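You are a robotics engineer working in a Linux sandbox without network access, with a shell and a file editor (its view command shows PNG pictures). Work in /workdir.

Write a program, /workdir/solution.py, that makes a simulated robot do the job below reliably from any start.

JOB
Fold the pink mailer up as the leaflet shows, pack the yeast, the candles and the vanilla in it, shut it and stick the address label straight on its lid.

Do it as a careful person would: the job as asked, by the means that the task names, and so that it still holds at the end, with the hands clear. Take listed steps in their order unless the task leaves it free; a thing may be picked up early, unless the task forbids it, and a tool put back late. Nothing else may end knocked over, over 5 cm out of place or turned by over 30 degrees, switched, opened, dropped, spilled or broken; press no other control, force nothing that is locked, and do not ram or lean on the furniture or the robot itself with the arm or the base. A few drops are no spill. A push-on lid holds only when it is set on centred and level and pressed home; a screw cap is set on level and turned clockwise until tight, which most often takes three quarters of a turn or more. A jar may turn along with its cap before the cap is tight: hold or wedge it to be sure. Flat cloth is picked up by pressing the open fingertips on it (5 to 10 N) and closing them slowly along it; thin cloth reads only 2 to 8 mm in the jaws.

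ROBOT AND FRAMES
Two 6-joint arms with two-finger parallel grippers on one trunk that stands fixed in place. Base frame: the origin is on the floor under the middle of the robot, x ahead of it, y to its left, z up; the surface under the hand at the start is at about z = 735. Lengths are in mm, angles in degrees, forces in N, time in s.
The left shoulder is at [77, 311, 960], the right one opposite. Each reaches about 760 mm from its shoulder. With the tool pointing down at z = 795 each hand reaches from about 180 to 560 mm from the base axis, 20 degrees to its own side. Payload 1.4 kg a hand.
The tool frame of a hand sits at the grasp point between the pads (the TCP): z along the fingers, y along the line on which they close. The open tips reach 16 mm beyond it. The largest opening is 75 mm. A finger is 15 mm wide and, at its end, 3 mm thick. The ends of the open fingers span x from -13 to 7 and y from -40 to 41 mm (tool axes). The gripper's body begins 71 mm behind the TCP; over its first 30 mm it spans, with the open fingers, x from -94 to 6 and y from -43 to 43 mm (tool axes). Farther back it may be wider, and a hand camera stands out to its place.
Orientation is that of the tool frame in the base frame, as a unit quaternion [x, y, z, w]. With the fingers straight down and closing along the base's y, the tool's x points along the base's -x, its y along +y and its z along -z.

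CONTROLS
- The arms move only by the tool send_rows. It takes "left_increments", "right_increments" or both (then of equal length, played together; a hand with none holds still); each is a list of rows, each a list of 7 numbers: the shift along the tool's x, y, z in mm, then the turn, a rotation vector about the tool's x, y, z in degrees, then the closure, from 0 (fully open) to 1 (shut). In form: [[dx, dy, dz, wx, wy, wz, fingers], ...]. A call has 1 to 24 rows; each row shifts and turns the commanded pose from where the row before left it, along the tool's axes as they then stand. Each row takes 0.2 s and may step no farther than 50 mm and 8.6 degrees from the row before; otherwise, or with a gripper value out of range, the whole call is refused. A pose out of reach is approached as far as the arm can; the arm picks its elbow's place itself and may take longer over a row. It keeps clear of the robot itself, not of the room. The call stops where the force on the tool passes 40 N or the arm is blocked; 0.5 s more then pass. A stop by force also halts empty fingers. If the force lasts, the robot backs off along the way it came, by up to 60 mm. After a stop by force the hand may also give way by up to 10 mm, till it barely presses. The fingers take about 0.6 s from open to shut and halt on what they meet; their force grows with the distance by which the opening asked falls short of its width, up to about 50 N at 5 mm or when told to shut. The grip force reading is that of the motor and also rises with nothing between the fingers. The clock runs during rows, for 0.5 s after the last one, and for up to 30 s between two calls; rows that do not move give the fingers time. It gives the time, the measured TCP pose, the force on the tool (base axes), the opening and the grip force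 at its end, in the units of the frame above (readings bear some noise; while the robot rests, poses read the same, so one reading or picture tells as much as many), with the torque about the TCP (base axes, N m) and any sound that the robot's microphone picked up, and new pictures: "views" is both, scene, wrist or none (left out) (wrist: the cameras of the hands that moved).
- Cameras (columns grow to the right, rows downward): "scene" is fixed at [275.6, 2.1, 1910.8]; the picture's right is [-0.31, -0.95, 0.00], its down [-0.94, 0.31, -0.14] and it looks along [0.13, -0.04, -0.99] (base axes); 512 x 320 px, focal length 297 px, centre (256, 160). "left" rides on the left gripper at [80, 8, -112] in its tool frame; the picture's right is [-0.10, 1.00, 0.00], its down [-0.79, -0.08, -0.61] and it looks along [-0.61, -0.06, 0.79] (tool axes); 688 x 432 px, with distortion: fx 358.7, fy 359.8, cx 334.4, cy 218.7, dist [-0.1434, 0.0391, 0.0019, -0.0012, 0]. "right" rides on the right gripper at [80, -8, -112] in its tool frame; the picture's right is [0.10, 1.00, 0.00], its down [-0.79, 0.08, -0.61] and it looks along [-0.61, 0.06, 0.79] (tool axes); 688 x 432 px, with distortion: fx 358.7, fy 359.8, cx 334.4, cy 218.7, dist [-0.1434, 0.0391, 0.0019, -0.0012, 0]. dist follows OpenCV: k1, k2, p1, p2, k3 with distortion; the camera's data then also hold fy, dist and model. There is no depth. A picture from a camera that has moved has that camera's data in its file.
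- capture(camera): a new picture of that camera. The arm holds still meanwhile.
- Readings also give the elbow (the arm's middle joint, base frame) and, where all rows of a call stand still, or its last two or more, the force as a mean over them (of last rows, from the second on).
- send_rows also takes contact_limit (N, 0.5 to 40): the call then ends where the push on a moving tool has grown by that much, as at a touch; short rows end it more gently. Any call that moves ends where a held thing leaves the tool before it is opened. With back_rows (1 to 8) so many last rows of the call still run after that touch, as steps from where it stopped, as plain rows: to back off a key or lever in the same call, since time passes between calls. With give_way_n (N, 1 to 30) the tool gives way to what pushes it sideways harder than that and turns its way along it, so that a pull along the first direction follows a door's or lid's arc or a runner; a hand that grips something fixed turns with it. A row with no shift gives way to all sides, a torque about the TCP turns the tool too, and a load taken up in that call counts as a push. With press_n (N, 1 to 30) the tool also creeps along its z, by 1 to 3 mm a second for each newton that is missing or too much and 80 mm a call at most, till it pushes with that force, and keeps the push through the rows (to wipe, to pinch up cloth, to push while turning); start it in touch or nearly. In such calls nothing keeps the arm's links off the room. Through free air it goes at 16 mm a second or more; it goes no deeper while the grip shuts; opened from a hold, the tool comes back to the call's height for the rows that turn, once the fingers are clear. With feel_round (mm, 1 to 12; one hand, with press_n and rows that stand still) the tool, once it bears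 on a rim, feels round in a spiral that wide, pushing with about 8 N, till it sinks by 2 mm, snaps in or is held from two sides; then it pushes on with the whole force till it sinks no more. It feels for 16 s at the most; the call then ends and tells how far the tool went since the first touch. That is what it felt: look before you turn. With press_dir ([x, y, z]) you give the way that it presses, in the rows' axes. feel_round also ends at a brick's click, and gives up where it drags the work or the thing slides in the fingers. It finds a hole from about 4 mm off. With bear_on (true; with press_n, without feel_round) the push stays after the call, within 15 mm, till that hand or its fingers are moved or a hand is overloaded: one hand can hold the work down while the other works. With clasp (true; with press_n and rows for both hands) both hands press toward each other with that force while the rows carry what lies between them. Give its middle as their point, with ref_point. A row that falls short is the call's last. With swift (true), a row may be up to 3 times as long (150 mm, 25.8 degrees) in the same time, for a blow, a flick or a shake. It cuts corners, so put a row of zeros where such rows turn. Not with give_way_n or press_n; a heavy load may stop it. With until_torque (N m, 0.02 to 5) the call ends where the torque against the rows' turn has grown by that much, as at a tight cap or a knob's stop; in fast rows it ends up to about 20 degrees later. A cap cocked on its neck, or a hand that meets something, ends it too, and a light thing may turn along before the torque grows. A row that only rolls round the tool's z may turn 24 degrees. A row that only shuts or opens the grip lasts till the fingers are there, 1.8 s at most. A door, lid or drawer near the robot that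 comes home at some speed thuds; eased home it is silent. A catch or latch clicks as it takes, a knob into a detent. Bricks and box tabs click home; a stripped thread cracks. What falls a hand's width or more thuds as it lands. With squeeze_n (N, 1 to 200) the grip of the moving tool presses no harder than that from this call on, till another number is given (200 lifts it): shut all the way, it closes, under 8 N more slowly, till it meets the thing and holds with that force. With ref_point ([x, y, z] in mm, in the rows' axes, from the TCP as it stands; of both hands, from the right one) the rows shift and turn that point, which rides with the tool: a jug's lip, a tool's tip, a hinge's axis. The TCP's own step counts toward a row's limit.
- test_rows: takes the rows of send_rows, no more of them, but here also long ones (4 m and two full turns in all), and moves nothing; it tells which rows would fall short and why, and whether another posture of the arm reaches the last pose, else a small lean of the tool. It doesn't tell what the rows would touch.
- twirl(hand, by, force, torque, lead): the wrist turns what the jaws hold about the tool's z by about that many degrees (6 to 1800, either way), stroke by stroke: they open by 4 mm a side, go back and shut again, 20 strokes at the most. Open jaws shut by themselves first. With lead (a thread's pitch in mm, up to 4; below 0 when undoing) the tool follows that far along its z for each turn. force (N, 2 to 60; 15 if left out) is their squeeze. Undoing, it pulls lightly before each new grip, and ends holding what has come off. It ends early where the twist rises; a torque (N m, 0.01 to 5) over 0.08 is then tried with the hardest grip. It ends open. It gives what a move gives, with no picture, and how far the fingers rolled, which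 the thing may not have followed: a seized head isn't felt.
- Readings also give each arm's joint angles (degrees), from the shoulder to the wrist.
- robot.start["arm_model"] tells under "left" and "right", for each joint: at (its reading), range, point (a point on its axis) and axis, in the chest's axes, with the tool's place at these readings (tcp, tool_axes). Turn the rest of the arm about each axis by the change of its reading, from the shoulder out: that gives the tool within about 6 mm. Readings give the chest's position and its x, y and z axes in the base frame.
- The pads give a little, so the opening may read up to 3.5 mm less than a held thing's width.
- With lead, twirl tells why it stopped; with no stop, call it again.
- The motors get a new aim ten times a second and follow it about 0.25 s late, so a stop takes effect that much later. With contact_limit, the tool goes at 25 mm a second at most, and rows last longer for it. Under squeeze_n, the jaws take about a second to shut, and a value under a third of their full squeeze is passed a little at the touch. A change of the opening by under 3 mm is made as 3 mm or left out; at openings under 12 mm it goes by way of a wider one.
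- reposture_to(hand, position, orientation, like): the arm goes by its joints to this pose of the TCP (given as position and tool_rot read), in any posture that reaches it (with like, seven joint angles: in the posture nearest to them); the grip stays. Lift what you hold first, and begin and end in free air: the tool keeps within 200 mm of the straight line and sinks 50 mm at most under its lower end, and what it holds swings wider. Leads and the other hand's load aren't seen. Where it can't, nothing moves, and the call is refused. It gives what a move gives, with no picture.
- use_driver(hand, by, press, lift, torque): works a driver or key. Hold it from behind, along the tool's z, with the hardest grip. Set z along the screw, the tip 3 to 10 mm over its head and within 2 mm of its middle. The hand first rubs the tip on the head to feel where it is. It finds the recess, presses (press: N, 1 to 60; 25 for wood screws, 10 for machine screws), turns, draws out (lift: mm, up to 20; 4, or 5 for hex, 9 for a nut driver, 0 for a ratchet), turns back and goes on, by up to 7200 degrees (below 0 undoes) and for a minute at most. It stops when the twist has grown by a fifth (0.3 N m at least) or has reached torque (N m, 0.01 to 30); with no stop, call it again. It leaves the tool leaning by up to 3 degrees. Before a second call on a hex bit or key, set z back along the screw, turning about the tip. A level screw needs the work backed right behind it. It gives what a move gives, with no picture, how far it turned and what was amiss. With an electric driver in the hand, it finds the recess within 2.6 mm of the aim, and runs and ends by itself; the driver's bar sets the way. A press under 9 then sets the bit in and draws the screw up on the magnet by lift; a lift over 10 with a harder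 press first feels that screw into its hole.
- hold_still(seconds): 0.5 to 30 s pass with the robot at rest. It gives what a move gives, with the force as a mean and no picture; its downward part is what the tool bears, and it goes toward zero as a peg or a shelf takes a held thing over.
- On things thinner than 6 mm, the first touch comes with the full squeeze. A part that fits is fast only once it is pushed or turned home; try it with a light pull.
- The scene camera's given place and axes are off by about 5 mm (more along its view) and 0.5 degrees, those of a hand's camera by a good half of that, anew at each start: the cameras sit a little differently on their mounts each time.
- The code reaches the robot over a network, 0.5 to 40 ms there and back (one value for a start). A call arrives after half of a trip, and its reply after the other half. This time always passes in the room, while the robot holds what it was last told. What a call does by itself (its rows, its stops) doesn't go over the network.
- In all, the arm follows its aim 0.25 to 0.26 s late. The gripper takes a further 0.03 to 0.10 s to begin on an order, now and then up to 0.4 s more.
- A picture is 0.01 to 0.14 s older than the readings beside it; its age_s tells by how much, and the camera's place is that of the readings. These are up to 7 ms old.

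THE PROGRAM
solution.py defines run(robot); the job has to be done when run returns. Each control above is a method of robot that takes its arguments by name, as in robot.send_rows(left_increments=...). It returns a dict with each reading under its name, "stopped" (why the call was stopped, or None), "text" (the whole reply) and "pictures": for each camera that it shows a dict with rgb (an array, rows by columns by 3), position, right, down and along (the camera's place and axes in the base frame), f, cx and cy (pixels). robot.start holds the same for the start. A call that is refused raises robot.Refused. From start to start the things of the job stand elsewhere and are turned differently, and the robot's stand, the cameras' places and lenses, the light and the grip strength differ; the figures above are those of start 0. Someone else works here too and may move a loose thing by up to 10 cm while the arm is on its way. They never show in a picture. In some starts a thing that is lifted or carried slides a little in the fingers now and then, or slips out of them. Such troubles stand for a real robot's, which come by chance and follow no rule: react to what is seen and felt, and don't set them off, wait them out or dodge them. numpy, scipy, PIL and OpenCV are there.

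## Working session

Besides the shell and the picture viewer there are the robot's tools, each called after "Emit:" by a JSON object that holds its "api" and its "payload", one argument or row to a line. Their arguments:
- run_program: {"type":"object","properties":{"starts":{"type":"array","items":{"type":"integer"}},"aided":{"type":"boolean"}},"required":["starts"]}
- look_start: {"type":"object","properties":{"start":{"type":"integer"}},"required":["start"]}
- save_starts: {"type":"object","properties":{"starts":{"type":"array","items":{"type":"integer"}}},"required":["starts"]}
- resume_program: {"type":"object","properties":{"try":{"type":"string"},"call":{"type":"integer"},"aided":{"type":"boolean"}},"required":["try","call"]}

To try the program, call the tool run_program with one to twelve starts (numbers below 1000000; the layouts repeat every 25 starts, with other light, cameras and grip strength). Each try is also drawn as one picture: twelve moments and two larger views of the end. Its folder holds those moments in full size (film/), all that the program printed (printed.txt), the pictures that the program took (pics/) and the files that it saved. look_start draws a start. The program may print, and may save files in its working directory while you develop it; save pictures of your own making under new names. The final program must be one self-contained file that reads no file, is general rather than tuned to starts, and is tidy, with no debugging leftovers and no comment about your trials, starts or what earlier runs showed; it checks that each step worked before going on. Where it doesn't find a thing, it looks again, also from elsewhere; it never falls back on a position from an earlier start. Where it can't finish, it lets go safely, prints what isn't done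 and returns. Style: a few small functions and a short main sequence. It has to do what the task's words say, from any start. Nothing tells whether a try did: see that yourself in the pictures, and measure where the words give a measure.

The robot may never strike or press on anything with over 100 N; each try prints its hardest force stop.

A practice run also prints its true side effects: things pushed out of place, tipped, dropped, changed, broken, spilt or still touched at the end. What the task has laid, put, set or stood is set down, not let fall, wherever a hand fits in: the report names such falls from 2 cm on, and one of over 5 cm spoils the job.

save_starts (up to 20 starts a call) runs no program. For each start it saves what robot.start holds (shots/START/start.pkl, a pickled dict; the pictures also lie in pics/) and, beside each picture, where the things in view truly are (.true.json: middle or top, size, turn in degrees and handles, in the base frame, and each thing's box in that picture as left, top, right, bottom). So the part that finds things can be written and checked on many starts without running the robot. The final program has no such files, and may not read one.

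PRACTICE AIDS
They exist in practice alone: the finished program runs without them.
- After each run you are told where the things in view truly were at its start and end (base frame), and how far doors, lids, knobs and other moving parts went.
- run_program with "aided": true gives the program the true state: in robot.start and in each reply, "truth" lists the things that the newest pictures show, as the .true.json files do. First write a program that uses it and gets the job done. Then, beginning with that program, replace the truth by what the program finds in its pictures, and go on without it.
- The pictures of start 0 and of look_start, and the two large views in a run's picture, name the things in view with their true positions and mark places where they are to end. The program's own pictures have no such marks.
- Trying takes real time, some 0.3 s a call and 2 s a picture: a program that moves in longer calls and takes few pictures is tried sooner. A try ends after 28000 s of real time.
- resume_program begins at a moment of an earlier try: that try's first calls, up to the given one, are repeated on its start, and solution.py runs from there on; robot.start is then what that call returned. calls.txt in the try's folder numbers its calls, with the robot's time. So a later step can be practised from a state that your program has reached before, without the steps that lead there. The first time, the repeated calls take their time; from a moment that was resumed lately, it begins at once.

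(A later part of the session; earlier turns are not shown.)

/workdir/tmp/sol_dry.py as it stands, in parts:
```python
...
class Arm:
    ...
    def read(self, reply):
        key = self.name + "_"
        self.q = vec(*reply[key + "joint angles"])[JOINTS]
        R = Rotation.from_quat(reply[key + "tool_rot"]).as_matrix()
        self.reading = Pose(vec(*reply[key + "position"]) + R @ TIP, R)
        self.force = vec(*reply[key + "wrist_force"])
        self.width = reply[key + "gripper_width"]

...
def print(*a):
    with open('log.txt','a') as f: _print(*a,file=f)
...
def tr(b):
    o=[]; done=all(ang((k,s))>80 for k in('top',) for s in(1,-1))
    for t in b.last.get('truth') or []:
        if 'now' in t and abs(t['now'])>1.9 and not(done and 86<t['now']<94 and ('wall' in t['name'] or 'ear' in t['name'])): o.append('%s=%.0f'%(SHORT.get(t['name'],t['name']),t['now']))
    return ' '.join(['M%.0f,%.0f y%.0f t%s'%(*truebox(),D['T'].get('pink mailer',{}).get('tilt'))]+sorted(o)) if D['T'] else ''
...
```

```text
truly, at the start (base frame, mm): pink mailer middle [394.0, -218.0, 736.0], turned -94.0 degrees; yeast middle [445.0, 95.0, 745.0], turned 78.0 degrees; pink mailer inside top [398.0, -218.0, 738.0], turned -94.0 degrees; candles middle [570.0, 93.0, 744.0], turned 107.0 degrees; vanilla middle [394.0, 261.0, 744.0], turned -10.0 degrees; address label middle [608.0, -491.0, 810.0], turned -68.0 degrees; pink mailer front wall middle [298.0, -212.0, 736.0], turned to 0.0 degrees (shut 90.0, open 0.0); pink mailer left inner wall middle [407.0, -10.0, 736.0], turned to 0.0 degrees (shut 90.0, open 0.0); pink mailer left wall top middle [405.0, -48.0, 736.0], turned to 0.0 degrees (shut 90.0, open 0.0); pink mailer right front ear middle [292.0, -334.0, 736.0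], turned to -0.0 degrees (shut 90.0, open 0.0); pink mailer left front ear middle [307.0, -90.0, 736.0], turned to -0.0 degrees (shut 90.0, open 0.0); pink mailer right outer wall middle [385.0, -351.0, 736.0], turned to 0.0 degrees (shut 90.0, open 0.0); pink mailer left outer wall middle [402.0, -85.0, 736.0], turned to 0.0 degrees (shut 90.0, open 0.0); pink mailer back wall middle [490.0, -224.0, 736.0], turned to -0.0 degrees (shut 90.0, open 0.0); pink mailer right wall top middle [383.0, -389.0, 736.0], turned to 0.0 degrees (shut 90.0, open 0.0); pink mailer right back ear middle [481.0, -346.0, 736.0], turned to 0.0 degrees (shut 90.0, open 0.0)
truly, at the end (base frame, mm): pink mailer middle [452.0, -35.0, 736.0], turned -102.0 degrees; yeast middle [512.0, 283.0, 745.0], turned 91.0 degrees; pink mailer inside top [456.0, -36.0, 738.0], turned -102.0 degrees; candles middle [617.0, 283.0, 744.0], turned 91.0 degrees; vanilla middle [410.0, 281.0, 744.0], turned -89.0 degrees; address label middle [608.0, -491.0, 810.0], turned -68.0 degrees; pink mailer right inner wall middle [410.0, -236.0, 749.0], turned to 21.4 degrees (shut 90.0, open 0.0); pink mailer left wall top middle [482.0, 104.0, 794.0], turned to 33.2 degrees (shut 90.0, open 0.0); pink mailer left inner wall middle [475.0, 72.0, 808.0], turned to 77.4 degrees (shut 90.0, open 0.0); pink mailer right wall top middle [417.0, -202.0, 737.0], turned to 0.2 degrees (shut 90.0, open 0.0); pink mailer right lid wing middle [519.0, -164.0, 862.0], turned to 1.0 degrees (shut 90.0, open 0.0); pink mailer left front ear middle [434.0, 68.0, 773.0], turned to 86.6 degrees (shut 90.0, open 0.0); pink mailer right front ear middle [395.0, -120.0, 773.0], turned to 88.7 degrees (shut 90.0, open 0.0);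 pink mailer left outer wall middle [477.0, 83.0, 764.0], turned to 51.7 degrees (shut 90.0, open 0.0); pink mailer right outer wall middle [425.0, -165.0, 737.0], turned to 0.2 degrees (shut 90.0, open 0.0); pink mailer left lid wing middle [566.0, 57.0, 862.0], turned to 0.0 degrees (shut 90.0, open 0.0)
truly, parts that move: pink mailer front wall turns from 90 (shut) to 0 (open) degrees: 0 at the start, 0 to 154.7 on the way, 82.1 at the end; pink mailer left inner wall turns from 90 (shut) to 0 (open) degrees: 0 at the start, 0 to 136.7 on the way, 77.4 at the end; pink mailer left wall top turns from 90 (shut) to 0 (open) degrees: 0 at the start, -0.1 to 62.3 on the way, 33.2 at the end; pink mailer right front ear turns from 90 (shut) to 0 (open) degrees: -0 at the start, -56.8 to 154.6 on the way, 88.7 at the end; pink mailer left front ear turns from 90 (shut) to 0 (open) degrees: -0 at the start, -56.8 to 153.5 on the way, 86.6 at the end; pink mailer right outer wall turns from 90 (shut) to 0 (open) degrees: 0 at the start, -1.8 to 0.7 on the way, 0.2 at the end; pink mailer left outer wall turns from 90 (shut) to 0 (open) degrees: 0 at the start, 0 to 90.5 on the way, 51.7 at the end; pink mailer back wall turns from 90 (shut) to 0 (open) degrees: -0 at the start, -0 to 111.6 on the way, 76.4 at the end
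FAILED lock the left wall the fold stays at 52 degrees

start 21: the program ran to its end; ended at 665 s after 419 calls; force stops 0; side effects: none; picture: runs/080_start21/film.png
truly, at the start (base frame, mm): pink mailer middle [421.0, -56.0, 736.0], turned -98.0 degrees; yeast middle [366.0, 287.0, 745.0], turned -111.0 degrees; pink mailer inside top [425.0, -57.0, 738.0], turned -98.0 degrees; candles middle [562.0, 166.0, 744.0], turned -168.0 degrees; vanilla middle [502.0, 378.0, 744.0], turned 163.0 degrees; address label middle [392.0, -428.0, 810.0], turned -68.0 degrees; pink mailer left inner wall middle [449.0, 150.0, 736.0], turned to 0.0 degrees (shut 90.0, open 0.0); pink mailer left front ear middle [344.0, 78.0, 736.0], turned to -0.0 degrees (shut 90.0, open 0.0); pink mailer left wall top middle [444.0, 113.0, 736.0], turned to 0.0 degrees (shut 90.0, open 0.0); pink mailer left outer wall middle [439.0, 76.0, 736.0], turned to 0.0 degrees (shut 90.0, open 0.0); pink mailer right front ear middle [310.0, -165.0, 736.0], turned to -0.0 degrees (shut 90.0, open 0.0); pink mailer front wall middle [326.0, -43.0, 736.0], turned to 0.0 degrees (shut 90.0, open 0.0); pink mailer right outer wall middle [403.0, -188.0, 736.0], turned to 0.0 degrees (shut 90.0, open 0.0); pink mailer right wall top middle [398.0, -225.0, 736.0], turned to 0.0 degrees (shut 90.0, open 0.0); pink mailer right inner wall middle [393.0, -262.0, 736.0], turned to 0.0 degrees (shut 90.0, open 0.0); pink mailer left back ear middle [531.0, 53.0, 736.0], turned to 0.0 degrees (shut 90.0, open 0.0)
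truly, at the end (base frame, mm): pink mailer middle [383.0, 7.0, 756.0], turned -91.0 degrees; yeast middle [561.0, 335.0, 745.0], turned -89.0 degrees; pink mailer inside top [388.0, 7.0, 756.0], turned -91.0 degrees; candles middle [367.0, 409.0, 744.0], turned -89.0 degrees; vanilla middle [466.0, 335.0, 744.0], turned 90.0 degrees; address label middle [392.0, -428.0, 810.0], turned -68.0 degrees; pink mailer right inner wall middle [383.0, -199.0, 768.0], turned to 21.2 degrees (shut 90.0, open 0.0); pink mailer left inner wall middle [391.0, 213.0, 768.0], turned to 21.4 degrees (shut 90.0, open 0.0); pink mailer right front ear middle [291.0, -114.0, 786.0], turned to 0.2 degrees (shut 90.0, open 0.0); pink mailer left front ear middle [296.0, 131.0, 786.0], turned to 0.1 degrees (shut 90.0, open 0.0); pink mailer right wall top middle [380.0, -164.0, 756.0], turned to -0.0 degrees (shut 90.0, open 0.0); pink mailer left wall top middle [387.0, 178.0, 756.0], turned to 0.1 degrees (shut 90.0, open 0.0); pink mailer right outer wall middle [381.0, -126.0, 756.0], turned to 0.2 degrees (shut 90.0, open 0.0); pink mailer left outer wall middle [386.0, 140.0, 756.0], turned to 0.1 degrees (shut 90.0, open 0.0); label feeder middle [429.0, -413.0, 772.0], turned -68.0 degrees; pink mailer right back ear middle [473.0, -117.0, 737.0], turned to 0.0 degrees (shut 90.0, open 0.0)
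truly, parts that move: pink mailer left inner wall turns from 90 (shut) to 0 (open) degrees: 0 at the start, 0 to 44.8 on the way, 21.4 at the end; pink mailer left front ear turns from 90 (shut) to 0 (open) degrees: -0 at the start, -0 to 0.1 on the way, 0.1 at the end; pink mailer left wall top turns from 90 (shut) to 0 (open) degrees: 0 at the start, 0 to 1.9 on the way, 0.1 at the end; pink mailer left outer wall turns from 90 (shut) to 0 (open) degrees: 0 at the start, -1.8 to 0.2 on the way, 0.1 at the end; pink mailer right front ear turns from 90 (shut) to 0 (open) degrees: -0 at the start, -0 to 0.2 on the way, 0.2 at the end; pink mailer front wall turns from 90 (shut) to 0 (open) degrees: 0 at the start, 0 to 0 on the way, 0 at the end; pink mailer right outer wall turns from 90 (shut) to 0 (open) degrees: 0 at the start, 0 to 0.2 on the way, 0.2 at the end; pink mailer right wall top turns from 90 (shut) to 0 (open) degrees: 0 at the start, -0.1 to 0.2 on the way, -0 at the end
FAILED lift the lid the fold stays at 18 degrees

start 22: the program ran to its end; ended at 1301 s after 779 calls; force stops 7, the hardest at 42 N; side effects: none; picture: runs/080_start22/film.png
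truly, at the start (base frame, mm): pink mailer middle [303.0, -134.0, 736.0], turned -104.0 degrees; yeast middle [331.0, 208.0, 745.0], turned 154.0 degrees; pink mailer inside top [307.0, -135.0, 738.0], turned -104.0 degrees; candles middle [554.0, 47.0, 744.0], turned -40.0 degrees; vanilla middle [438.0, 194.0, 744.0], turned 15.0 degrees; address label middle [448.0, -524.0, 810.0], turned -112.0 degrees; pink mailer left inner wall middle [355.0, 68.0, 736.0], turned to 0.0 degrees (shut 90.0, open 0.0); pink mailer right back ear middle [364.0, -276.0, 736.0], turned to 0.0 degrees (shut 90.0, open 0.0); pink mailer right outer wall middle [270.0, -263.0, 736.0], turned to 0.0 degrees (shut 90.0, open 0.0); pink mailer left wall top middle [345.0, 31.0, 736.0], turned to 0.0 degrees (shut 90.0, open 0.0); pink mailer right wall top middle [260.0, -300.0, 736.0], turned to 0.0 degrees (shut 90.0, open 0.0); pink mailer left outer wall middle [336.0, -5.0, 736.0], turned to 0.0 degrees (shut 90.0, open 0.0); pink mailer back wall middle [396.0, -158.0, 736.0], turned to -0.0 degrees (shut 90.0, open 0.0); pink mailer left front ear middle [242.0, 8.0, 736.0], turned to -0.0 degrees (shut 90.0, open 0.0); pink mailer right inner wall middle [251.0, -336.0, 736.0], turned to 0.0 degrees (shut 90.0, open 0.0); pink mailer right front ear middle [180.0, -229.0, 736.0], turned to -0.0 degrees (shut 90.0, open 0.0)
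truly, at the end (base frame, mm): pink mailer middle [449.0, -46.0, 736.0], turned -98.0 degrees; yeast middle [400.0, 301.0, 745.0], turned 90.0 degrees; pink mailer inside top [453.0, -47.0, 738.0], turned -98.0 degrees; candles middle [604.0, 275.0, 744.0], turned -90.0 degrees; vanilla middle [510.0, 275.0, 744.0], turned 89.0 degrees; address label middle [448.0, -524.0, 810.0], turned -112.0 degrees; pink mailer left wall top middle [468.0, 94.0, 794.0], turned to 34.2 degrees (shut 90.0, open 0.0); pink mailer right inner wall middle [421.0, -250.0, 749.0], turned to 20.4 degrees (shut 90.0, open 0.0); pink mailer left inner wall middle [463.0, 62.0, 807.0], turned to 78.5 degrees (shut 90.0, open 0.0); pink mailer left front ear middle [423.0, 55.0, 773.0], turned to 86.3 degrees (shut 90.0, open 0.0); pink mailer right wall top middle [426.0, -216.0, 737.0], turned to 0.3 degrees (shut 90.0, open 0.0); pink mailer left outer wall middle [465.0, 72.0, 764.0], turned to 51.6 degrees (shut 90.0, open 0.0); pink mailer right front ear middle [397.0, -136.0, 773.0], turned to 88.6 degrees (shut 90.0, open 0.0); pink mailer left lid wing middle [556.0, 53.0, 862.0], turned to 0.0 degrees (shut 90.0, open 0.0); pink mailer right lid wing middle [525.0, -171.0, 862.0], turned to 0.4 degrees (shut 90.0, open 0.0); pink mailer right outer wall middle [431.0, -178.0, 737.0], turned to 0.2 degrees (shut 90.0, open 0.0)
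truly, parts that move: pink mailer left inner wall turns from 90 (shut) to 0 (open) degrees: 0 at the start, 0 to 138.1 on the way, 78.5 at the end; pink mailer right back ear turns from 90 (shut) to 0 (open) degrees: 0 at the start, -1.4 to 155.4 on the way, 89 at the end; pink mailer right outer wall turns from 90 (shut) to 0 (open) degrees: 0 at the start, -0.3 to 1.2 on the way, 0.2 at the end; pink mailer left wall top turns from 90 (shut) to 0 (open) degrees: 0 at the start, -0.1 to 65.3 on the way, 34.2 at the end; pink mailer right wall top turns from 90 (shut) to 0 (open) degrees: 0 at the start, 0 to 0.4 on the way, 0.3 at the end; pink mailer left outer wall turns from 90 (shut) to 0 (open) degrees: 0 at the start, -0.1 to 90.5 on the way, 51.6 at the end; pink mailer back wall turns from 90 (shut) to 0 (open) degrees: -0 at the start, -0 to 111.6 on the way, 76 at the end; pink mailer left front ear turns from 90 (shut) to 0 (open) degrees: -0 at the start, -35.4 to 153.1 on the way, 86.3 at the end
FAILED lock the left wall the fold stays at 52 degrees

start 23: the program ran to its end; ended at 1154 s after 723 calls; force stops 2, the hardest at 41 N; side effects: none; picture: runs/080_start23/film.png
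truly, at the start (base frame, mm): pink mailer middle [410.0, -183.0, 736.0], turned -104.0 degrees; yeast middle [331.0, 130.0, 745.0], turned 25.0 degrees; pink mailer inside top [414.0, -184.0, 738.0], turned -104.0 degrees; candles middle [594.0, 62.0, 744.0], turned -138.0 degrees; vanilla middle [476.0, 150.0, 744.0], turned -73.0 degrees; address label middle [566.0, -504.0, 810.0], turned -70.0 degrees; pink mailer right outer wall middle [378.0, -312.0, 736.0], turned to 0.0 degrees (shut 90.0, open 0.0); pink mailer right front ear middle [288.0, -279.0, 736.0], turned to -0.0 degrees (shut 90.0, open 0.0); pink mailer right wall top middle [369.0, -349.0, 736.0], turned to 0.0 degrees (shut 90.0, open 0.0); pink mailer right inner wall middle [360.0, -385.0, 736.0], turned to 0.0 degrees (shut 90.0, open 0.0); pink mailer front wall middle [317.0, -160.0, 736.0], turned to 0.0 degrees (shut 90.0, open 0.0); pink mailer right back ear middle [472.0, -325.0, 736.0], turned to 0.0 degrees (shut 90.0, open 0.0); pink mailer back wall middle [503.0, -207.0, 736.0], turned to -0.0 degrees (shut 90.0, open 0.0); pink mailer right lid wing middle [568.0, -339.0, 736.0], turned to 0.0 degrees (shut 90.0, open 0.0); pink mailer left front ear middle [348.0, -41.0, 736.0], turned to -0.0 degrees (shut 90.0, open 0.0); pink mailer left outer wall middle [442.0, -54.0, 736.0], turned to 0.0 degrees (shut 90.0, open 0.0)
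truly, at the end (base frame, mm): pink mailer middle [440.0, -75.0, 736.0], turned -96.0 degrees; yeast middle [508.0, 281.0, 745.0], turned 90.0 degrees; pink mailer inside top [444.0, -75.0, 738.0], turned -96.0 degrees; candles middle [622.0, 281.0, 744.0], turned -90.0 degrees; vanilla middle [411.0, 280.0, 744.0], turned -90.0 degrees; address label middle [566.0, -504.0, 810.0], turned -70.0 degrees; pink mailer right inner wall middle [417.0, -279.0, 749.0], turned to 20.6 degrees (shut 90.0, open 0.0); pink mailer left wall top middle [455.0, 65.0, 794.0], turned to 42.9 degrees (shut 90.0, open 0.0); pink mailer left inner wall middle [451.0, 34.0, 811.0], turned to 61.2 degrees (shut 90.0, open 0.0); pink mailer right front ear middle [391.0, -165.0, 773.0], turned to 89.0 degrees (shut 90.0, open 0.0); pink mailer right wall top middle [421.0, -245.0, 737.0], turned to 0.3 degrees (shut 90.0, open 0.0); pink mailer right lid wing middle [519.0, -197.0, 862.0], turned to 0.4 degrees (shut 90.0, open 0.0); pink mailer left outer wall middle [453.0, 44.0, 764.0], turned to 52.0 degrees (shut 90.0, open 0.0); pink mailer right outer wall middle [425.0, -207.0, 737.0], turned to 0.1 degrees (shut 90.0, open 0.0); pink mailer left front ear middle [412.0, 24.0, 773.0], turned to 89.3 degrees (shut 90.0, open 0.0); pink mailer left lid wing middle [544.0, 27.0, 862.0], turned to 0.0 degrees (shut 90.0, open 0.0)
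truly, parts that move: pink mailer right outer wall turns from 90 (shut) to 0 (open) degrees: 0 at the start, -1.3 to 0.2 on the way, 0.1 at the end; pink mailer right front ear turns from 90 (shut) to 0 (open) degrees: -0 at the start, -32.3 to 154.9 on the way, 89 at the end; pink mailer right wall top turns from 90 (shut) to 0 (open) degrees: 0 at the start, 0 to 0.4 on the way, 0.3 at the end; pink mailer right inner wall turns from 90 (shut) to 0 (open) degrees: 0 at the start, 0 to 44 on the way, 20.6 at the end; pink mailer front wall turns from 90 (shut) to 0 (open) degrees: 0 at the start, 0 to 148.1 on the way, 82.9 at the end; pink mailer right back ear turns from 90 (shut) to 0 (open) degrees: 0 at the start, -1.4 to 152.3 on the way, 89 at the end; pink mailer back wall turns from 90 (shut) to 0 (open) degrees: -0 at the start, -0 to 110.6 on the way, 76.1 at the end; pink mailer right lid wing turns from 90 (shut) to 0 (open) degrees: 0 at the start, 0 to 0.4 on the way, 0.4 at the end
FAILED lock the left wall the fold stays at 52 degrees
```

```bash
cd /workdir; head -14 tmp/top.txt | cut -c1-90; for s in 5 6 9 11 15 16 18 19 22 23; do echo "#### $s"; awk '/== lock the left/{f=1} f&&/anchored|pinched|leant|trouble/{print} f&&/pressed/&&!p{print;p=1} f&&/look[0-9]/{exit}' runs/080_start$s/log.txt | sed 's/ t0//; s/Ri=[0-9]* //; s/^ *#[0-9]* //' | cut -c1-110 | head -5; done
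```

```text
top - 21:18:20 up 14 min,  0 users,  load average: 0.44, 0.65, 0.43
Tasks: 129 total, 1 running, 128 sleep, 0 d-sleep, 0 stopped, 0 zombie
%Cpu(s): 15.0 us,  2.5 sy,  0.0 ni, 82.5 id,  0.0 wa,  0.0 hi,  0.0 si,  0.0 st 
MiB Mem :   3984.7 total,   1043.0 free,   2680.1 used,    488.9 buff/cache     
MiB Swap:      0.0 total,      0.0 free,      0.0 used.   1304.6 avail Mem 

  PID USER      PR  NI    VIRT    RES    SHR S  %CPU  %MEM     TIME+ COMMAND
 2697 agent     20   0  662712 286000  56024 S  24.7   7.0   0:08.28 python3.13
 2662 agent     20   0   19452  15804   8768 S   9.9   0.4   0:01.46 python3.13
    1 root      10 -10   78240  25180  10124 S   0.0   0.6   0:12.86 process_a+
    2 root      20   0       0      0      0 S   0.0   0.0   0:00.00 kthreadd
    3 root      20   0       0      0      0 S   0.0   0.0   0:00.00 pool_work+
    4 root       0 -20       0      0      0 I   0.0   0.0   0:00.00 kworker/R+
    5 root       0 -20       0      0      0 I   0.0   0.0   0:00.00 kworker/R+
#### 5
anchored r tip 25,99,44 err 2,3,3 F -4,1,17 w 2.2 M427,-47 y1 B=86 F=87 eLB=89 eRB=91 eRF=89
pinched w 9.2 F [-2.2  2.1  2.6] at [-13.9  97.1  30.7] 90.4 58.0 121.5 tab 91.9 4.2 clicks 0
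leant w 18.1 F [ 0.  -2.   0.6] at [-74.2  89.   25.6] 90.4 48.6 124.2 tab 84.6 5.6 clicks 0
pressed w 11.1 F [-2.1 -2.5 34.2] at [-75.5  90.9  16.2] 90.4 60.6 119.0 tab 91.9 3.9 clicks 0
trouble: stopped in row 13 (left hand): the force on the tool passed its limit at 40 N (the readings are from 
#### 6
anchored r tip 26,99,43 err 3,2,2 F -3,2,18 w 2.2 M414,-44 y1 B=86 F=86 eLB=89 eRB=91 eRF=89
pinched w 9.0 F [-2.   3.9  1.9] at [-19.7  96.4  30.6] 90.4 57.8 121.7 tab 91.9 4.2 clicks 0
leant w 18.3 F [-0.4 -1.7 -0.6] at [-74.9  88.4  24.7] 90.4 47.3 124.7 tab 83.8 5.8 clicks 0
pressed w 10.8 F [-1.9 -4.8 30.3] at [-78.3  90.1  14.2] 90.4 59.9 119.7 tab 91.9 4.0 clicks 0
trouble: the side wall's tabs did not click
#### 9
anchored r tip 24,98,39 err 0,2,-2 F -1,0,13 w 2.2 M430,-38 y-1 B=85 F=86 eLB=90 eRB=89 eRF=89
pinched w 9.0 F [-1.8  0.6  1. ] at [-19.   97.5  31.1] 90.4 57.9 121.6 tab 91.9 4.2 clicks 0
leant w 18.3 F [ 0.5 -3.1  0.3] at [-74.9  89.1  25.7] 90.4 48.7 124.1 tab 84.6 5.6 clicks 0
pressed w 11.5 F [-3.1 -2.  32.8] at [-76.5  90.3  15.4] 90.4 60.8 118.9 tab 92.0 3.9 clicks 0
trouble: the side wall's tabs did not click
#### 11
anchored r tip 27,99,42 err 3,3,1 F -2,1,13 w 2.2 M417,22 y-2 B=86 F=87 eLB=89 eRB=91 eRF=89
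pinched w 9.2 F [-2.8  3.4  2.5] at [-23.2  96.4  29.8] 90.4 58.0 121.6 tab 92.1 4.2 clicks 0
leant w 18.5 F [-1.3 -2.7  1.2] at [-80.2  87.6  27.7] 90.4 48.4 124.3 tab 84.5 5.6 clicks 0
pressed w 11.1 F [-4.4 -1.8 33.4] at [-75.4  89.9  16.5] 90.4 60.5 119.1 tab 91.9 3.9 clicks 0
trouble: the side wall's tabs did not click
#### 15
anchored r tip 26,101,42 err 2,5,1 F -3,4,13 w 2.2 M412,-53 y1 B=86 F=86 eLB=89 eRB=92 eRF=89
pinched w 8.9 F [-2.2  2.9  1.6] at [-14.4  95.8  30.7] 90.4 57.6 121.9 tab 92.0 4.2 clicks 0
leant w 18.1 F [-0.5 -2.8  1.9] at [-75.3  87.2  27.3] 90.4 47.9 124.4 tab 84.1 5.7 clicks 0
pressed w 11.8 F [-3.6  1.5 37.1] at [-74.1  95.2  19.6] 90.4 60.7 118.9 tab 91.9 3.9 clicks 0
trouble: the side wall's tabs did not click
#### 16
anchored r tip 23,99,38 err -1,3,-3 F -1,-0,13 w 2.4 M423,-5 y-1 B=86 F=86 eLB=89 eRB=90 eRF=89
pinched w 9.2 F [-1.6  1.4  1.4] at [-20.5  97.5  30.1] 90.4 57.6 121.9 tab 92.0 4.2 clicks 0
leant w 18.4 F [-0.4 -1.1  0.6] at [-73.7  89.   28. ] 90.4 47.4 124.6 tab 83.8 5.8 clicks 0
pressed w 11.7 F [-0.3 -5.4 28.5] at [-73.6  93.3  13.7] 90.3 60.8 118.9 tab 92.0 3.9 clicks 0
trouble: the side wall's tabs did not click
#### 18
anchored r tip 21,95,40 err -2,-2,-1 F -3,1,16 w 2.2 M433,37 y-4 B=86 F=86 eLB=89 eLF=89 eRB=91 eRF=90
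pinched w 9.0 F [-1.1  1.6  1.4] at [-19.4  96.9  30.5] 90.4 57.9 121.6 tab 91.9 4.2 clicks 0
leant w 18.2 F [-0.1 -4.4 -0.5] at [-64.5  92.8  25.4] 90.4 48.9 124.4 tab 85.2 5.5 clicks 0
pressed w 9.0 F [-3.8 -4.  37.4] at [-64.9  94.4  21.3] 90.4 59.3 120.3 tab 92.0 4.0 clicks 0
trouble: stopped in row 2 (left hand): the force on the tool passed its limit at 40 N (the readings are from a
#### 19
anchored r tip 25,99,41 err 2,3,0 F -1,0,14 w 2.4 M413,-31 y-1 B=86 F=88 eLB=88 eRB=90 eRF=89
pinched w 8.9 F [-3.3  2.2  1.8] at [-25.2  96.2  30. ] 90.4 57.8 121.7 tab 91.9 4.2 clicks 0
leant w 18.1 F [-0.6 -2.9  2.9] at [-77.6  87.1  25.3] 90.4 47.8 124.5 tab 84.1 5.7 clicks 0
pressed w 11.6 F [-1.5 -2.1 33.5] at [-76.8  90.1  19.5] 90.4 60.5 119.1 tab 91.9 3.9 clicks 0
trouble: the side wall's tabs did not click
#### 22
anchored r tip 26,97,43 err 2,0,2 F -4,2,18 w 2.1 M428,-58 y1 B=85 F=86 eLB=89 eRB=92 eRF=89
pinched w 8.8 F [-1.1  1.2  0.1] at [-16.5  97.9  29.3] 90.4 57.2 122.2 tab 91.9 4.2 clicks 0
leant w 17.9 F [ 0.2 -3.   0.2] at [-74.4  89.9  25.3] 90.4 48.2 124.2 tab 84.2 5.7 clicks 0
pressed w 9.1 F [-8.6 -1.  36. ] at [-75.5  96.   21. ] 90.4 60.1 119.5 tab 91.9 3.9 clicks 0
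trouble: stopped in row 3 (left hand): the force on the tool passed its limit at 42 N (the readings are from a
#### 23
anchored r tip 25,100,42 err 1,4,0 F -4,1,17 w 2.2 M424,-44 y-0 B=86 F=86 eLB=89 eRB=91 eRF=89
pinched w 9.0 F [-3.1  3.   1.1] at [-21.3  97.3  30.1] 90.4 57.8 121.7 tab 91.9 4.2 clicks 0
leant w 16.7 F [-1.  -2.8  2.2] at [-82.6  87.1  27.2] 90.4 50.2 123.7 tab 85.8 5.3 clicks 0
pressed w 11.9 F [-3.5 -2.6 35.5] at [-83.8  90.   20.6] 90.4 60.6 119.1 tab 92.0 3.9 clicks 0
trouble: the side wall's tabs did not click
```

```bash
cd /workdir; sed -n '/^def seat/,$p' src_078/d_fold.py; cat dev/e15.py | head -30; grep -n "def seat" -A22 dev/e1[234].py | tail -30; awk '/== lock the left/{f=1} f&&/side 240/{g=1} g{print} g&&/eased/{exit}' runs/080_start6/log.txt | cut -c1-150;  grep -A8 "side 240" runs/078_start1/log.txt | cut -c1-150 | head -12
```

```text
def seat(bot, arm, box):
    """Push the rolled-in wall flat with one finger and press on its top with the palm till the tabs click."""
    side, clicks = box.toward(arm), bot.clicks

    def at(height, out=0, press=0):
        return side((-42, 95.3, height), hand(180, -45, 0), (0, out, -press))

    bot.jaws(arm, 18, squeeze_n=200)
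    arm.use((47, 0, -47))
    bot.go(arm, at(30, 3), step=5)
    tab(bot, arm, 'leant')
    bot.jaws(arm, 10.8)
    for out in (7, 8, 6, 9, 7):
        bot.go(arm, at(17, out - 1, 4), at(17, out, 12), at(17, out, 30), step=3)
        bot.wait(2)
        tab(bot, arm, 'pressed')
        bot.go(arm, at(17, 1, 30), step=3)
        bot.wait(1.5)
        tab(bot, arm, 'eased')
        if bot.clicks >= clicks + 2:
            break
    else:
        raise Failed("the side wall's tabs did not click")
    bot.go(arm, at(17, 0, 12), step=3)
    tab(bot, arm, 'seated')


def fold_side(bot, arm, box):
    """Raise a side wall, roll it in over the ears and lock it."""
    if not stroke(bot, arm, box, "side", {}, 14, 240, 18 * Y):
        raise Failed("the side wall did not roll in")
    bot.go(arm, *[stroke_pose(box.toward(arm), "side", {}, 262)[0]] * 5, step=4, grip=1, squeeze_n=25)
    bot.jaws(arm, 0, squeeze_n=45)
    bot.wait(2)
    tab(bot, arm, 'pinched')
    seat(bot, arm, box)


def let_go(bot, arm, opening=30, back=70):
    """Unload a hand, open it and draw it back along its fingers, then up."""
    p, R, _ = arm.aim
    arm.bias *= 0
    bot.go(arm, Pose(arm.pose.p, R))
    bot.jaws(arm, opening, squeeze_n=200)
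    bot.go(arm, Pose(arm.aim.p - back * R[:, 2], R), step=15)
    arm.use()
    rise(bot, arm)


def run(robot):
    b=devbot(robot,17,resume='055_start17'); L,R=b.arms
    R.rebase()
    M=mail(b)
    b.go(L,M((-42,95.3,17),hand(180,-45,0),(0,0,-12))); L.sync(); tab(b,L,'held')
    let_go(b,R); show(b,R,M,'off')
    turn_ear(b,R,mail(b))
    fold_side(b,R,mail(b))
    let_go(b,R); let_go(b,L); show(b,R,M,'off')
    b.travel(L,Pose(M.world([-20,60,200]),hand(180,0,0))); robot.capture(camera='left')
  #576 side 240 l tip -20,79,36 err -11,-7,4 F -1,2,0 w 35.6 M413,-45 y2 t0 F=86 Li=136 Lo=89 Lt=9 eLB=90 eLF=90 eRB=92 eRF=89
  #577 side 240 l tip -19,80,33 err -9,-6,1 F -0,2,2 w 35.0 M413,-45 y2 t0 F=86 Li=138 Lo=90 Lt=9 eLB=90 eLF=90 eRB=92 eRF=89
  #578 side 240 l tip -18,79,32 err -8,-7,-1 F 0,-1,1 w 38.1 M413,-45 y2 t0 F=86 Li=137 Lo=90 Lt=8 eLB=90 eLF=90 eRB=92 eRF=89
  #581 pinched w 9.0 F [-2.   3.9  1.9] at [-19.7  96.4  30.6] 90.4 57.8 121.7 tab 91.9 4.2 clicks 0
  #583 leant w 18.3 F [-0.4 -1.7 -0.6] at [-74.9  88.4  24.7] 90.4 47.3 124.7 tab 83.8 5.8 clicks 0
  #584 TEXT stopped in row 3 (left hand): the held thing left the tool; the commanded pose is now the measured one
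  #586 TEXT stopped in row 1 (left hand): the held thing left the tool; the commanded pose is now the measured one
  #588 pressed w 10.8 F [-1.9 -4.8 30.3] at [-78.3  90.1  14.2] 90.4 59.9 119.7 tab 91.9 4.0 clicks 0
  #590 eased w 10.8 F [-4.8  3.6 32.7] at [-78.6  91.4  14. ] 90.4 60.4 119.2 tab 91.9 3.9 clicks 0
  #466 side 240 l tip -10,86,35 err -0,-1,2 F -2,-2,2 w 37.8 M426,-38 y1 t0 F=82 Li=133 Lo=90 Lt=13 Ri=21 eLF=90 eRF=-10
  #467 side 240 l tip -10,86,33 err 0,0,0 F -4,0,4 w 37.8 M426,-38 y1 t0 F=82 Li=133 Lo=90 Lt=15 Ri=21 eLF=90 eRF=-10
  #468 side 240 l tip -9,86,33 err 0,0,0 F -1,-2,5 w 37.8 M426,-38 y1 t0 F=82 Li=133 Lo=90 Lt=15 Ri=21 eLF=90 eRF=-10
  #471 pinched w 9.0 F [-1.6  3.   3.1] at [-9.6 97.6 30.4] 90.4 55.9 123.5 tab 92.0 4.4 clicks 0
  #473 leant w 18.0 F [-1.1 -2.7  1.4] at [-52.8  98.6  27.2] 90.4 52.1 122.8 tab 86.9 5.0 clicks 0
  #476 pressed w 10.8 F [-3.9 -6.1 33. ] at [-53.6  96.4  18.1] 89.9 76.1 104.1 tab 91.9 2.2 clicks 0
  #477 TEXT heard: click, click
  #478 eased w 11.2 F [-3.3 -1.1 30.4] at [-55.   95.5  16.9] 90.1 88.8 91.4 tab 91.7 0.6 clicks 2
  #479 seated w 11.2 F [-4.3  1.6 15.6] at [-49.2  94.5  21.2] 90.4 89.3 90.4 tab 91.1 0.5 clicks 2
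== right_side  resume call 480  t=742
#487 look18 [427.5 -43.   -3.7] off [ 4.8 -1.8 -1.1] F=88 B=3(+80) eLF=90 eLB=-0(+90) Lo=90 Lt=90 Li=90 eRF=-10 Ri=21(+5) 
```

```bash
cd /workdir; S='s/ t0//; s/Ri=2[0-9] *//; s/Li=2[0-9] //; s/^ *#[0-9]* //'; awk '/== raise the front/{f=1} /== raise the back/{f=0} f' runs/080_start8/log.txt | sed "$S" | cut -c1-130; awk '/== turn in the left front/{f=1} f' runs/080_start8/log.txt | sed "$S" | cut -c1-150 | head -5; for r in runs/080_*; do grep -B3 "front left" $r/log.txt | head -4 | sed 's/.*err \([^ ]*\) F \([^ ]*\).* F=\([0-9]*\).*/[\1|\2] \3/' | tr '\n' ' '; echo $r; done;  awk '/== lift the lid/{f=1} f' runs/080_start21/log.txt | sed "$S" | cut -c1-150 | head -24
```

```text
== raise the front wall  resume call 350  t=542
front 24 r tip -125,58,18 err 1,-2,2 F -2,-0,-3 w 0.0 M416,-14 y0 B=41 F=23
front 37 r tip -120,58,30 err -0,-2,0 F -1,1,-2 w 0.0 M416,-14 y0 B=41 F=34
front 49 r tip -110,58,42 err -0,-2,0 F -4,1,-3 w 0.0 M416,-14 y0 B=41 F=47
front 62 r tip -96,59,52 err 1,-1,2 F -4,2,-3 w 0.0 M416,-14 y0 B=41 F=62
front 74 r tip -78,57,52 err 4,-3,1 F -5,2,1 w 0.0 M416,-14 y0 B=41 F=77
front 87 r tip -72,57,48 err -2,-3,-2 F -7,2,1 w 0.0 M416,-14 y0 B=41 F=83
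front 99 r tip -58,57,48 err 0,-3,-2 F -6,0,2 w 0.0 M416,-14 y0 B=41 F=100
front 112 r tip -49,57,46 err -2,-3,-2 F -6,0,1 w 0.0 M416,-14 y0 B=41 F=111
front 124 r tip -40,57,43 err -2,-3,-1 F -5,1,1 w 0.0 M416,-14 y0 B=41 F=124
front 137 r tip -32,57,37 err -4,-3,-1 F -7,0,4 w 0.0 M416,-14 y0 B=41 F=136 eLF=-2 eRF=-2
front 150 r tip -28,56,33 err -8,-4,2 F -10,1,13 w 0.0 M416,-14 y0 B=41 F=143 eLF=-17 eRF=-17
front 150 r tip -26,57,31 err -6,-3,0 F -10,0,13 w 0.0 M416,-14 y0 B=41 F=146 eLF=-25 eRF=-25
front 150 r tip -25,56,30 err -5,-4,-1 F -10,-0,14 w 0.0 M416,-14 y0 B=41 F=148 eLF=-30 eRF=-30
front 150 r tip -24,56,29 err -4,-4,-2 F -12,1,14 w 0.0 M416,-14 y0 B=41 F=150 eLF=-36 eRF=-36
front left r tip -95,59,74 err 1,-1,3 F 1,-0,-1 w 0.0 M416,-14 y0 B=41 F=92 eLF=-34 eRF=-34
look15 [415.9 -14.    0.4] off [0.  0.3 0.2] F=92 B=41 flap=1(-4) eLF=-34(+33) eRF=-34(+32) eRB=-0(-3) (-3) 
== turn in the left front ear  resume call 485  t=740
gripped l tip -48,122,56 err 1,-0,1 F -0,-1,0 w 14.9 M416,-15 y0 eLB=89 eLF=-30 eRB=89 eRF=-34
turned l tip -52,68,54 err -0,2,-1 F 1,-1,-1 w 0.0 M416,-15 y0 F=82 eLB=89 eLF=-30 eRB=89 eRF=-34
ear left l tip -32,95,155 err 2,3,-0 F -0,-1,-2 w 22.0 M416,-15 y0 B=59 F=82 eLB=89 eLF=-30 eRB=89 eRF=-34
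look19 [415.2 -15.9   0.5] off [-0.7 -0.6  0.3] F=82 B=59 flap=1(-6) eLF=-30 eLB=89 eRF=-34 eRB=89 
[-6,-1,0|-8,-1,11] 145 [-5,-1,-1|-9,-2,14] 148 [-4,-1,-1|-9,0,14] 148 [1,-0,1|1,0,-1] 88 runs/080_start11
[-6,-3,0|-9,-1,14] 146 [-4,-3,-2|-11,-0,14] 149 [-4,-3,-2|-10,0,12] 149 [-0,1,1|2,0,-1] 88 runs/080_start15
[-5,-1,0|-10,-1,14] 146 [-4,-2,-1|-11,-0,13] 148 [-3,-2,-1|-9,-2,11] 148 [-3,-1,1|2,-0,-1] 87 runs/080_start16
[-4,-0,1|-8,-0,13] 146 [-3,-0,0|-13,1,15] 148 [-3,-0,0|-12,3,15] 148 [2,1,-3|1,0,-2] 87 runs/080_start18
[-4,-0,0|-8,-1,15] 146 [-3,-0,-1|-7,-1,14] 148 [-2,-0,-1|-10,0,12] 149 [-1,-1,0|1,-0,-2] 90 runs/080_start19
runs/080_start21
[-5,-0,1|-7,-0,13] 145 [-4,-0,-1|-9,1,16] 148 [-3,-0,-1|-7,-2,13] 149 [3,1,-1|2,-2,-2] 88 runs/080_start22
[-6,-3,0|-9,-1,13] 144 [-4,-3,-1|-9,-1,12] 146 [-4,-3,-2|-11,1,13] 148 [1,-1,2|2,-1,-1] 87 runs/080_start23
[-3,-0,1|-7,-0,12] 144 [-1,-0,-0|-7,-0,14] 147 [-1,-0,-1|-10,2,12] 148 [-1,-0,-0|0,1,-1] 87 runs/080_start5
[-4,-2,2|-9,0,14] 146 [-3,-2,1|-10,2,16] 147 [-3,-2,0|-15,5,18] 148 [1,0,-1|2,-1,-2] 87 runs/080_start6
[-6,-3,0|-10,0,13] 146 [-5,-4,-1|-10,-0,14] 148 [-4,-4,-2|-12,1,14] 150 [1,-1,3|1,-0,-1] 92 runs/080_start8
[-5,-2,1|-7,-2,11] 144 [-4,-1,-0|-10,-1,14] 146 [-4,-1,0|-9,1,14] 146 [-2,-1,4|1,-0,-1] 86 runs/080_start9
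== lift the lid  resume call 283  t=415
pinched l tip 62,117,1 err 3,1,-2 F -3,0,22 w 58.1 M392,16 y1 
rolled l tip 59,112,-3 err -6,-4,-6 F 0,-2,22 w 56.2 M392,16 y1 
  held False
look11 [391.1  14.8   0.6] off [-0.4  0.   0. ] Lt=0(+3) (+3) 
pinched l tip 60,118,2 err -2,2,-1 F -0,1,24 w 68.1 M393,15 y1 
rolled l tip 54,115,-6 err -9,-1,-9 F 1,-4,22 w 57.0 M391,16 y1 
  held False
TEXT right hand out of reach, row 4 (row 4: the arm would meet the other arm; short by 8.0 mm and 0.0 degrees)
TEXT right hand out of reach, row 1 (row 1: the arm would meet the other arm; short by 4.0 mm and 0.0 degrees)
back 23 l tip 253,65,61 err -0,-1,-4 F 3,-1,-1 w 0.0 M391,16 y1 t2
back 36 l tip 226,63,113 err -3,0,2 F 2,-0,-1 w 0.0 M391,16 y1 t2
back 50 l tip 193,57,150 err -3,-3,-2 F -1,0,-1 w 0.0 M391,16 y1 t2
back 63 l tip 152,61,186 err -3,1,-1 F -2,-0,-1 w 0.0 M391,16 y1 t2
back 76 l tip 105,60,208 err 0,-0,1 F 1,-0,-1 w 0.0 M391,16 y1 t2
back 90 l tip 49,60,209 err -1,0,-1 F 2,-1,-0 w 0.0 M391,16 y1 t2
back 90 l tip 51,61,209 err 0,1,-0 F 1,0,-0 w 0.0 M391,16 y1 t2
back 90 l tip 52,61,210 err 2,1,1 F -1,-0,-0 w 0.0 M391,16 y1 t2
back left l tip 233,124,119 err -1,0,-3 F 3,-1,-1 w 0.0 M391,16 y1 t2
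look12 [391.   14.6   0.2] off [-0.5 -1.2 -0.4] 
pinched l tip 63,117,1 err 6,1,-2 F -3,-0,21 w 56.6 M391,16 y1 t1 
rolled l tip 60,111,-2 err -3,-5,-5 F 1,-2,22 w 54.8 M391,16 y1 t1 
  held False
TEXT right hand out of reach, row 4 (row 4: the arm would meet the other arm; short by 19.0 mm and 0.0 degrees)
```

```bash
cd /workdir; cat > dev/st.py <<'E'
"""python3 dev/st.py BATCH : retries and troubles per run"""
import sys,glob,re
for b in sys.argv[1:]:
  for r in sorted(glob.glob('/workdir/runs/%s_*'%b),key=lambda r:int(r.split('start')[1])):
    out=[]; T=open(r+'/log.txt').read()
    for sec in T.split('== ')[1:]:
        name=sec.split('  resume')[0]; n=len(re.findall(r'look\d+',sec)); tr=[t[:42] for t in re.findall(r'trouble: (.*)',sec)]
        tr+=['slip']*sec.count('held False')+['REACH:'+x for x in set(re.findall(r"out of reach.*?: the arm (?:would |can't )([\w' ]{4,22})",sec))]
        base={'find the things':3,'lay the blank straight':5,'push the blank on':2}.get(name,1)
        if n>base or tr: out.append('%s x%d %s'%(name,n,[(t,tr.count(t)) if tr.count(t)>1 else t for t in dict.fromkeys(tr)] or ''))
    print(r.split('/')[-1],'|',' | '.join(out),'|',T.strip().split('\n')[-1][:60])
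E
python3 dev/st.py 079 080 | sed 's/| lock the left.*//; s/| raise the front wall x[0-9] [^|]*did not give[^|]*//' | cut -c1-250; for r in runs/080_*; do awk '/== lift the lid/{f=1} f&&/pinched|rolled/{printf "%s %s %s e%s w%s  ",$2,$3,$5,$7,$11} f&&/held/{print $0;exit}' $r/log.txt; done
```

```text
079_start0 | turn in the left back ear x3  
079_start2 | crease the left wall x3 [('slip', 2)] | FAILED raise the front wall #472 the fold stays at 20 degree
079_start3 | lay the blank straight x9  | lift the lid x2 ['slip'] | raise the back wall x4  
079_start4 | lift the lid x4 [('slip', 3)] | raise the back wall x3  
079_start7 
079_start10 | lay the blank straight x7  | push the blank on x3  | raise the back wall x3  
079_start12 | lay the blank straight x8  
079_start13 | FAILED raise the front wall #436 the fold stays at 20 degree
079_start14 | raise the back wall x3  
079_start16 | raise the back wall x3  
079_start21 | push the blank on x3  | crease the front wall x7 ['the right hand does not reach [377. -40. 7', 'the right hand does not reach [374. -40. 7', 'the right hand does not reach [380. -39. 7', 'the right hand does not reach [370. -39. 7'] | 
079_start24 | raise the back wall x4  
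080_start5 
080_start6 | lift the lid x2 ['slip'] | push the blank on x3  
080_start8 | turn in the left front ear x4  | FAILED turn in the left front ear #580 the fold stays at -32
080_start9 
080_start11 
080_start15 
080_start16 
080_start18 | move the cartons aside x0 ["REACH:meet the robot's body"] | crease the right wall x1 ["REACH:meet the robot's body"] 
080_start19 | move the cartons aside x0 ['the left hand came down on something'] 
080_start21 | lift the lid x4 [('slip', 3), 'REACH:meet the other arm'] | FAILED lift the lid #419 the fold stays at 18 degrees ['step
080_start22 | move the cartons aside x0 ['the left hand came down on something'] | crease the right wall x1 ["REACH:meet the robot's body"] 
080_start23 
pinched l 58,116,5 e-1,0,2 w64.0  rolled l 61,116,1 e-1,-0,-2 w61.4    held True
pinched r 58,118,8 e-1,2,5 w63.6  rolled r 62,122,4 e-1,6,1 w61.4    held True
pinched r 55,120,7 e-4,4,4 w66.8  rolled r 59,122,1 e-2,6,-2 w61.4    held True
pinched l 55,117,7 e-5,1,4 w63.4  rolled l 59,117,3 e-3,1,0 w61.4    held True
pinched r 58,117,6 e-2,1,3 w63.7  rolled r 62,120,2 e0,4,-1 w61.6    held True
pinched l 62,117,1 e3,1,-2 w58.1  rolled l 59,112,-3 e-6,-4,-6 w56.2    held False
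pinched r 57,116,4 e-2,-0,1 w63.7  rolled r 58,113,-1 e-4,-3,-4 w61.4    held True
pinched r 57,118,6 e-3,2,3 w64.5  rolled r 61,119,2 e-1,3,-1 w61.4    held True
pinched r 56,118,6 e-3,2,3 w65.1  rolled r 59,119,2 e-3,3,-1 w61.4    held True
pinched r 58,118,8 e-2,2,5 w64.5  rolled r 60,120,1 e-2,4,-2 w56.4    held False
pinched r 54,117,8 e-6,1,5 w68.0  rolled r 58,119,2 e-2,3,-1 w61.4    held True
pinched r 59,115,4 e-1,-1,1 w65.1  rolled r 60,112,-1 e-1,-4,-4 w61.4    held True
```

```bash
cd /workdir; for r in 079_start3 079_start4 080_start6 080_start21; do echo $r; grep "^cal" runs/$r/log.txt | tail -2 | cut -c1-110; awk '/== lift the lid/{f=1} /== push/{f=0} f&&/pinched|rolled/{printf "%s %s %s e%s F%s w%s %s %s %s %s| ",$2,$3,$5,$7,$9,$11,$12,$13,$14,$15} f&&/held/{print $2}' runs/$r/log.txt; done; r=079_start2;  awk '/== crease the left/{f=1} /== lift/{f=0} f&&/pinched|rolled/{printf "%s %s %s e%s F%s w%s %s %s %s %s| ",$2,$3,$5,$7,$9,$11,$12,$13,$14,$15} f&&/held/{print $2}' runs/$r/log.txt; tail -12 runs/080_start21/log.txt | cut -c1-150
```

```text
079_start3
cal left 10 0.91 [ 0.9 -1.3  0.9  2.6  1.7 -0.5 13.5 -2.  -0.5 -0.5 -0.3  3.7 -0.5  0.1 -0. ]
cal right 10 0.88 [ 0.  -1.1  0.6  3.3  1.9 -2.8 11.4  2.7 -2.7 -3.6 -0.2  4.   0.1  0.1  0. ]
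pinched r 56,120,4 e-3,4,1 F-2,1,25 w66.5 M361,7 y-2 t0 Li=22| rolled r 58,118,-2 e-2,2,-5 F2,-2,22 w55.9 M361,8 y-3 t0 Li=22| False
pinched r 60,119,3 e-2,3,0 F-4,-0,24 w61.4 M362,6 y-1 t0 Li=22| rolled r 63,117,-0 e-3,1,-3 F0,-1,24 w61.6 M361,6 y-1 t0 B=51| True
079_start4
cal left 10 0.90 [-0.3 -0.8 -0.1 -0.  -1.  -0.4 -4.9  7.1 -0.8 -5.6 -0.8  4.8 -0.1 -0.2 -0. ]
cal right 10 0.87 [ 0.5 -1.4  0.9 -0.7  3.1 -1.1 -5.  11.4  0.4  0.4  0.6 -0.1 -0.2  0.1 -0. ]
pinched r 67,118,6 e7,2,3 F-2,-0,26 w57.6 M369,-10 y-0 t0 Li=22| rolled r 73,119,5 e8,3,2 F3,1,21 w54.7 M369,-10 y-0 t0 Li=22| False
pinched r 71,116,6 e8,-0,3 F-3,-0,24 w59.4 M369,-10 y-0 t0 Li=22| rolled r 76,116,5 e9,-0,2 F3,0,21 w56.3 M369,-10 y-0 t0 Li=22| False
pinched r 54,118,6 e-3,2,3 F-1,-0,27 w68.5 M369,-11 y-0 t0 Li=22| rolled r 57,120,1 e-0,4,-2 F-1,-0,23 w56.3 M368,-11 y-0 t0 Li=22| False
pinched r 57,119,6 e-4,3,3 F-2,-0,28 w62.6 M371,-11 y-0 t1 Li=22| rolled r 62,122,3 e-3,6,-0 F1,-1,24 w61.4 M371,-11 y-0 t0 B=52| True
080_start6
cal left 10 0.88 [-0.2 -1.3  1.   3.   1.3  1.  14.3  1.5 -1.5 -2.8  0.9  2.   0.1  0.2 -0. ]
cal right 10 0.86 [ 0.2 -1.3  1.3 -2.4  0.7 -1.2 -4.2  4.7  4.   1.   1.1  1.9  0.   0.  -0.1]
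pinched r 58,118,8 e-2,2,5 F-2,1,28 w64.5 M379,-44 y2 t0 Li=22| rolled r 60,120,1 e-2,4,-2 F-3,-1,25 w56.4 M379,-44 y2 t0 Li=22| False
pinched r 60,116,7 e-2,1,4 F-4,1,26 w62.0 M383,-44 y2 t0 Li=22| rolled r 64,120,4 e-2,4,1 F-2,1,25 w61.4 M383,-44 y2 t0 B=52| True
080_start21
cal left 10 0.87 [-0.5 -0.4  0.1  6.8  2.1 -0.1 38.6 -0.9 -4.6 -1.7 -2.   4.5  0.1  0.4  0.1]
cal right 11 0.90 [ 0.5 -1.3  0.7 -3.4  1.  -1.7  4.1  5.9  1.9  1.9 -0.   1.9 -0.  -0.1  0. ]
pinched l 62,117,1 e3,1,-2 F-3,0,22 w58.1 M392,16 y1 t0 Li=22| rolled l 59,112,-3 e-6,-4,-6 F0,-2,22 w56.2 M392,16 y1 t0 Li=22| False
pinched l 60,118,2 e-2,2,-1 F-0,1,24 w68.1 M393,15 y1 t0 Li=22| rolled l 54,115,-6 e-9,-1,-9 F1,-4,22 w57.0 M391,16 y1 t0 Li=22| False
pinched l 63,117,1 e6,1,-2 F-3,-0,21 w56.6 M391,16 y1 t1 Li=22| rolled l 60,111,-2 e-3,-5,-5 F1,-2,22 w54.8 M391,16 y1 t1 Li=22| False
pinched l 59,116,2 e-2,-0,-1 F0,-0,22 w69.9 M391,16 y1 t0 Li=22| rolled l 54,112,-5 e-6,-4,-8 F-1,-2,23 w61.4 M390,16 y1 t0 B=50| True
pinched l -6,171,2 e-6,3,-1 F-3,-1,28 w72.6 M356,-50 y1 t0 | rolled l -5,165,2 e-5,-1,-1 F-1,-0,24 w57.8 M356,-50 y1 t0 | False
pinched l -6,173,4 e-6,2,1 F-1,0,25 w72.9 M356,-48 y1 t0 | rolled l -5,167,2 e-5,-3,-1 F-0,-0,22 w57.2 M356,-47 y1 t0 | False
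pinched l -5,168,3 e-5,2,-0 F0,-0,25 w71.0 M356,-47 y1 t0 | rolled l -3,171,5 e-3,6,2 F-0,3,24 w62.9 M356,-47 y1 t0 Li=44| TEXT
True
pinched r -6,168,3 e-6,0,-0 F-1,-3,27 w70.5 M355,-48 y1 t0 Li=22| rolled r -2,172,5 e-2,5,2 F-0,-0,23 w62.1 M355,-48 y1 t0 Li=22| True
  #394 TEXT right hand out of reach, row 1 (row 1: the arm would meet the other arm; short by 6.0 mm and 0.0 degrees)
  #398 back 23 l tip 253,63,62 err -0,-3,-2 F 3,0,-2 w 0.0 M397,14 y-0 t16 B=18
  #399 back 36 l tip 228,62,114 err -1,-0,3 F 2,-1,-1 w 0.0 M397,14 y-0 t16 B=18
  #400 back 50 l tip 192,57,152 err -3,-3,0 F 2,-0,-1 w 0.0 M397,14 y-0 t16 B=18
  #401 back 63 l tip 152,58,185 err -3,-2,-3 F 0,-0,-0 w 0.0 M397,14 y-0 t16 B=18
  #402 back 76 l tip 106,59,206 err 1,-1,-2 F 1,-1,1 w 0.0 M397,14 y-0 t16 B=18
  #403 back 90 l tip 51,61,210 err 0,1,-0 F -1,-0,0 w 0.0 M397,14 y-0 t16 B=18
  #404 back 90 l tip 51,61,209 err 0,1,-0 F 2,0,1 w 0.0 M397,14 y-0 t16 B=18
  #405 back 90 l tip 49,61,209 err -2,1,-1 F -2,1,-1 w 0.0 M397,14 y-0 t16 B=18
  #408 back left l tip 234,127,115 err -1,4,-7 F 2,-0,-1 w 0.0 M397,14 y-0 t16 B=18
#419 look14 [396.9  13.   -0.6] off [ 0.4 -0.8 -0.2] B=18(-20) Li=21(+3) Ri=21(+5) 
FAILED lift the lid #419 the fold stays at 18 degrees ['step'] M397,14 y-0 t18 Li=21 Ri=21
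```

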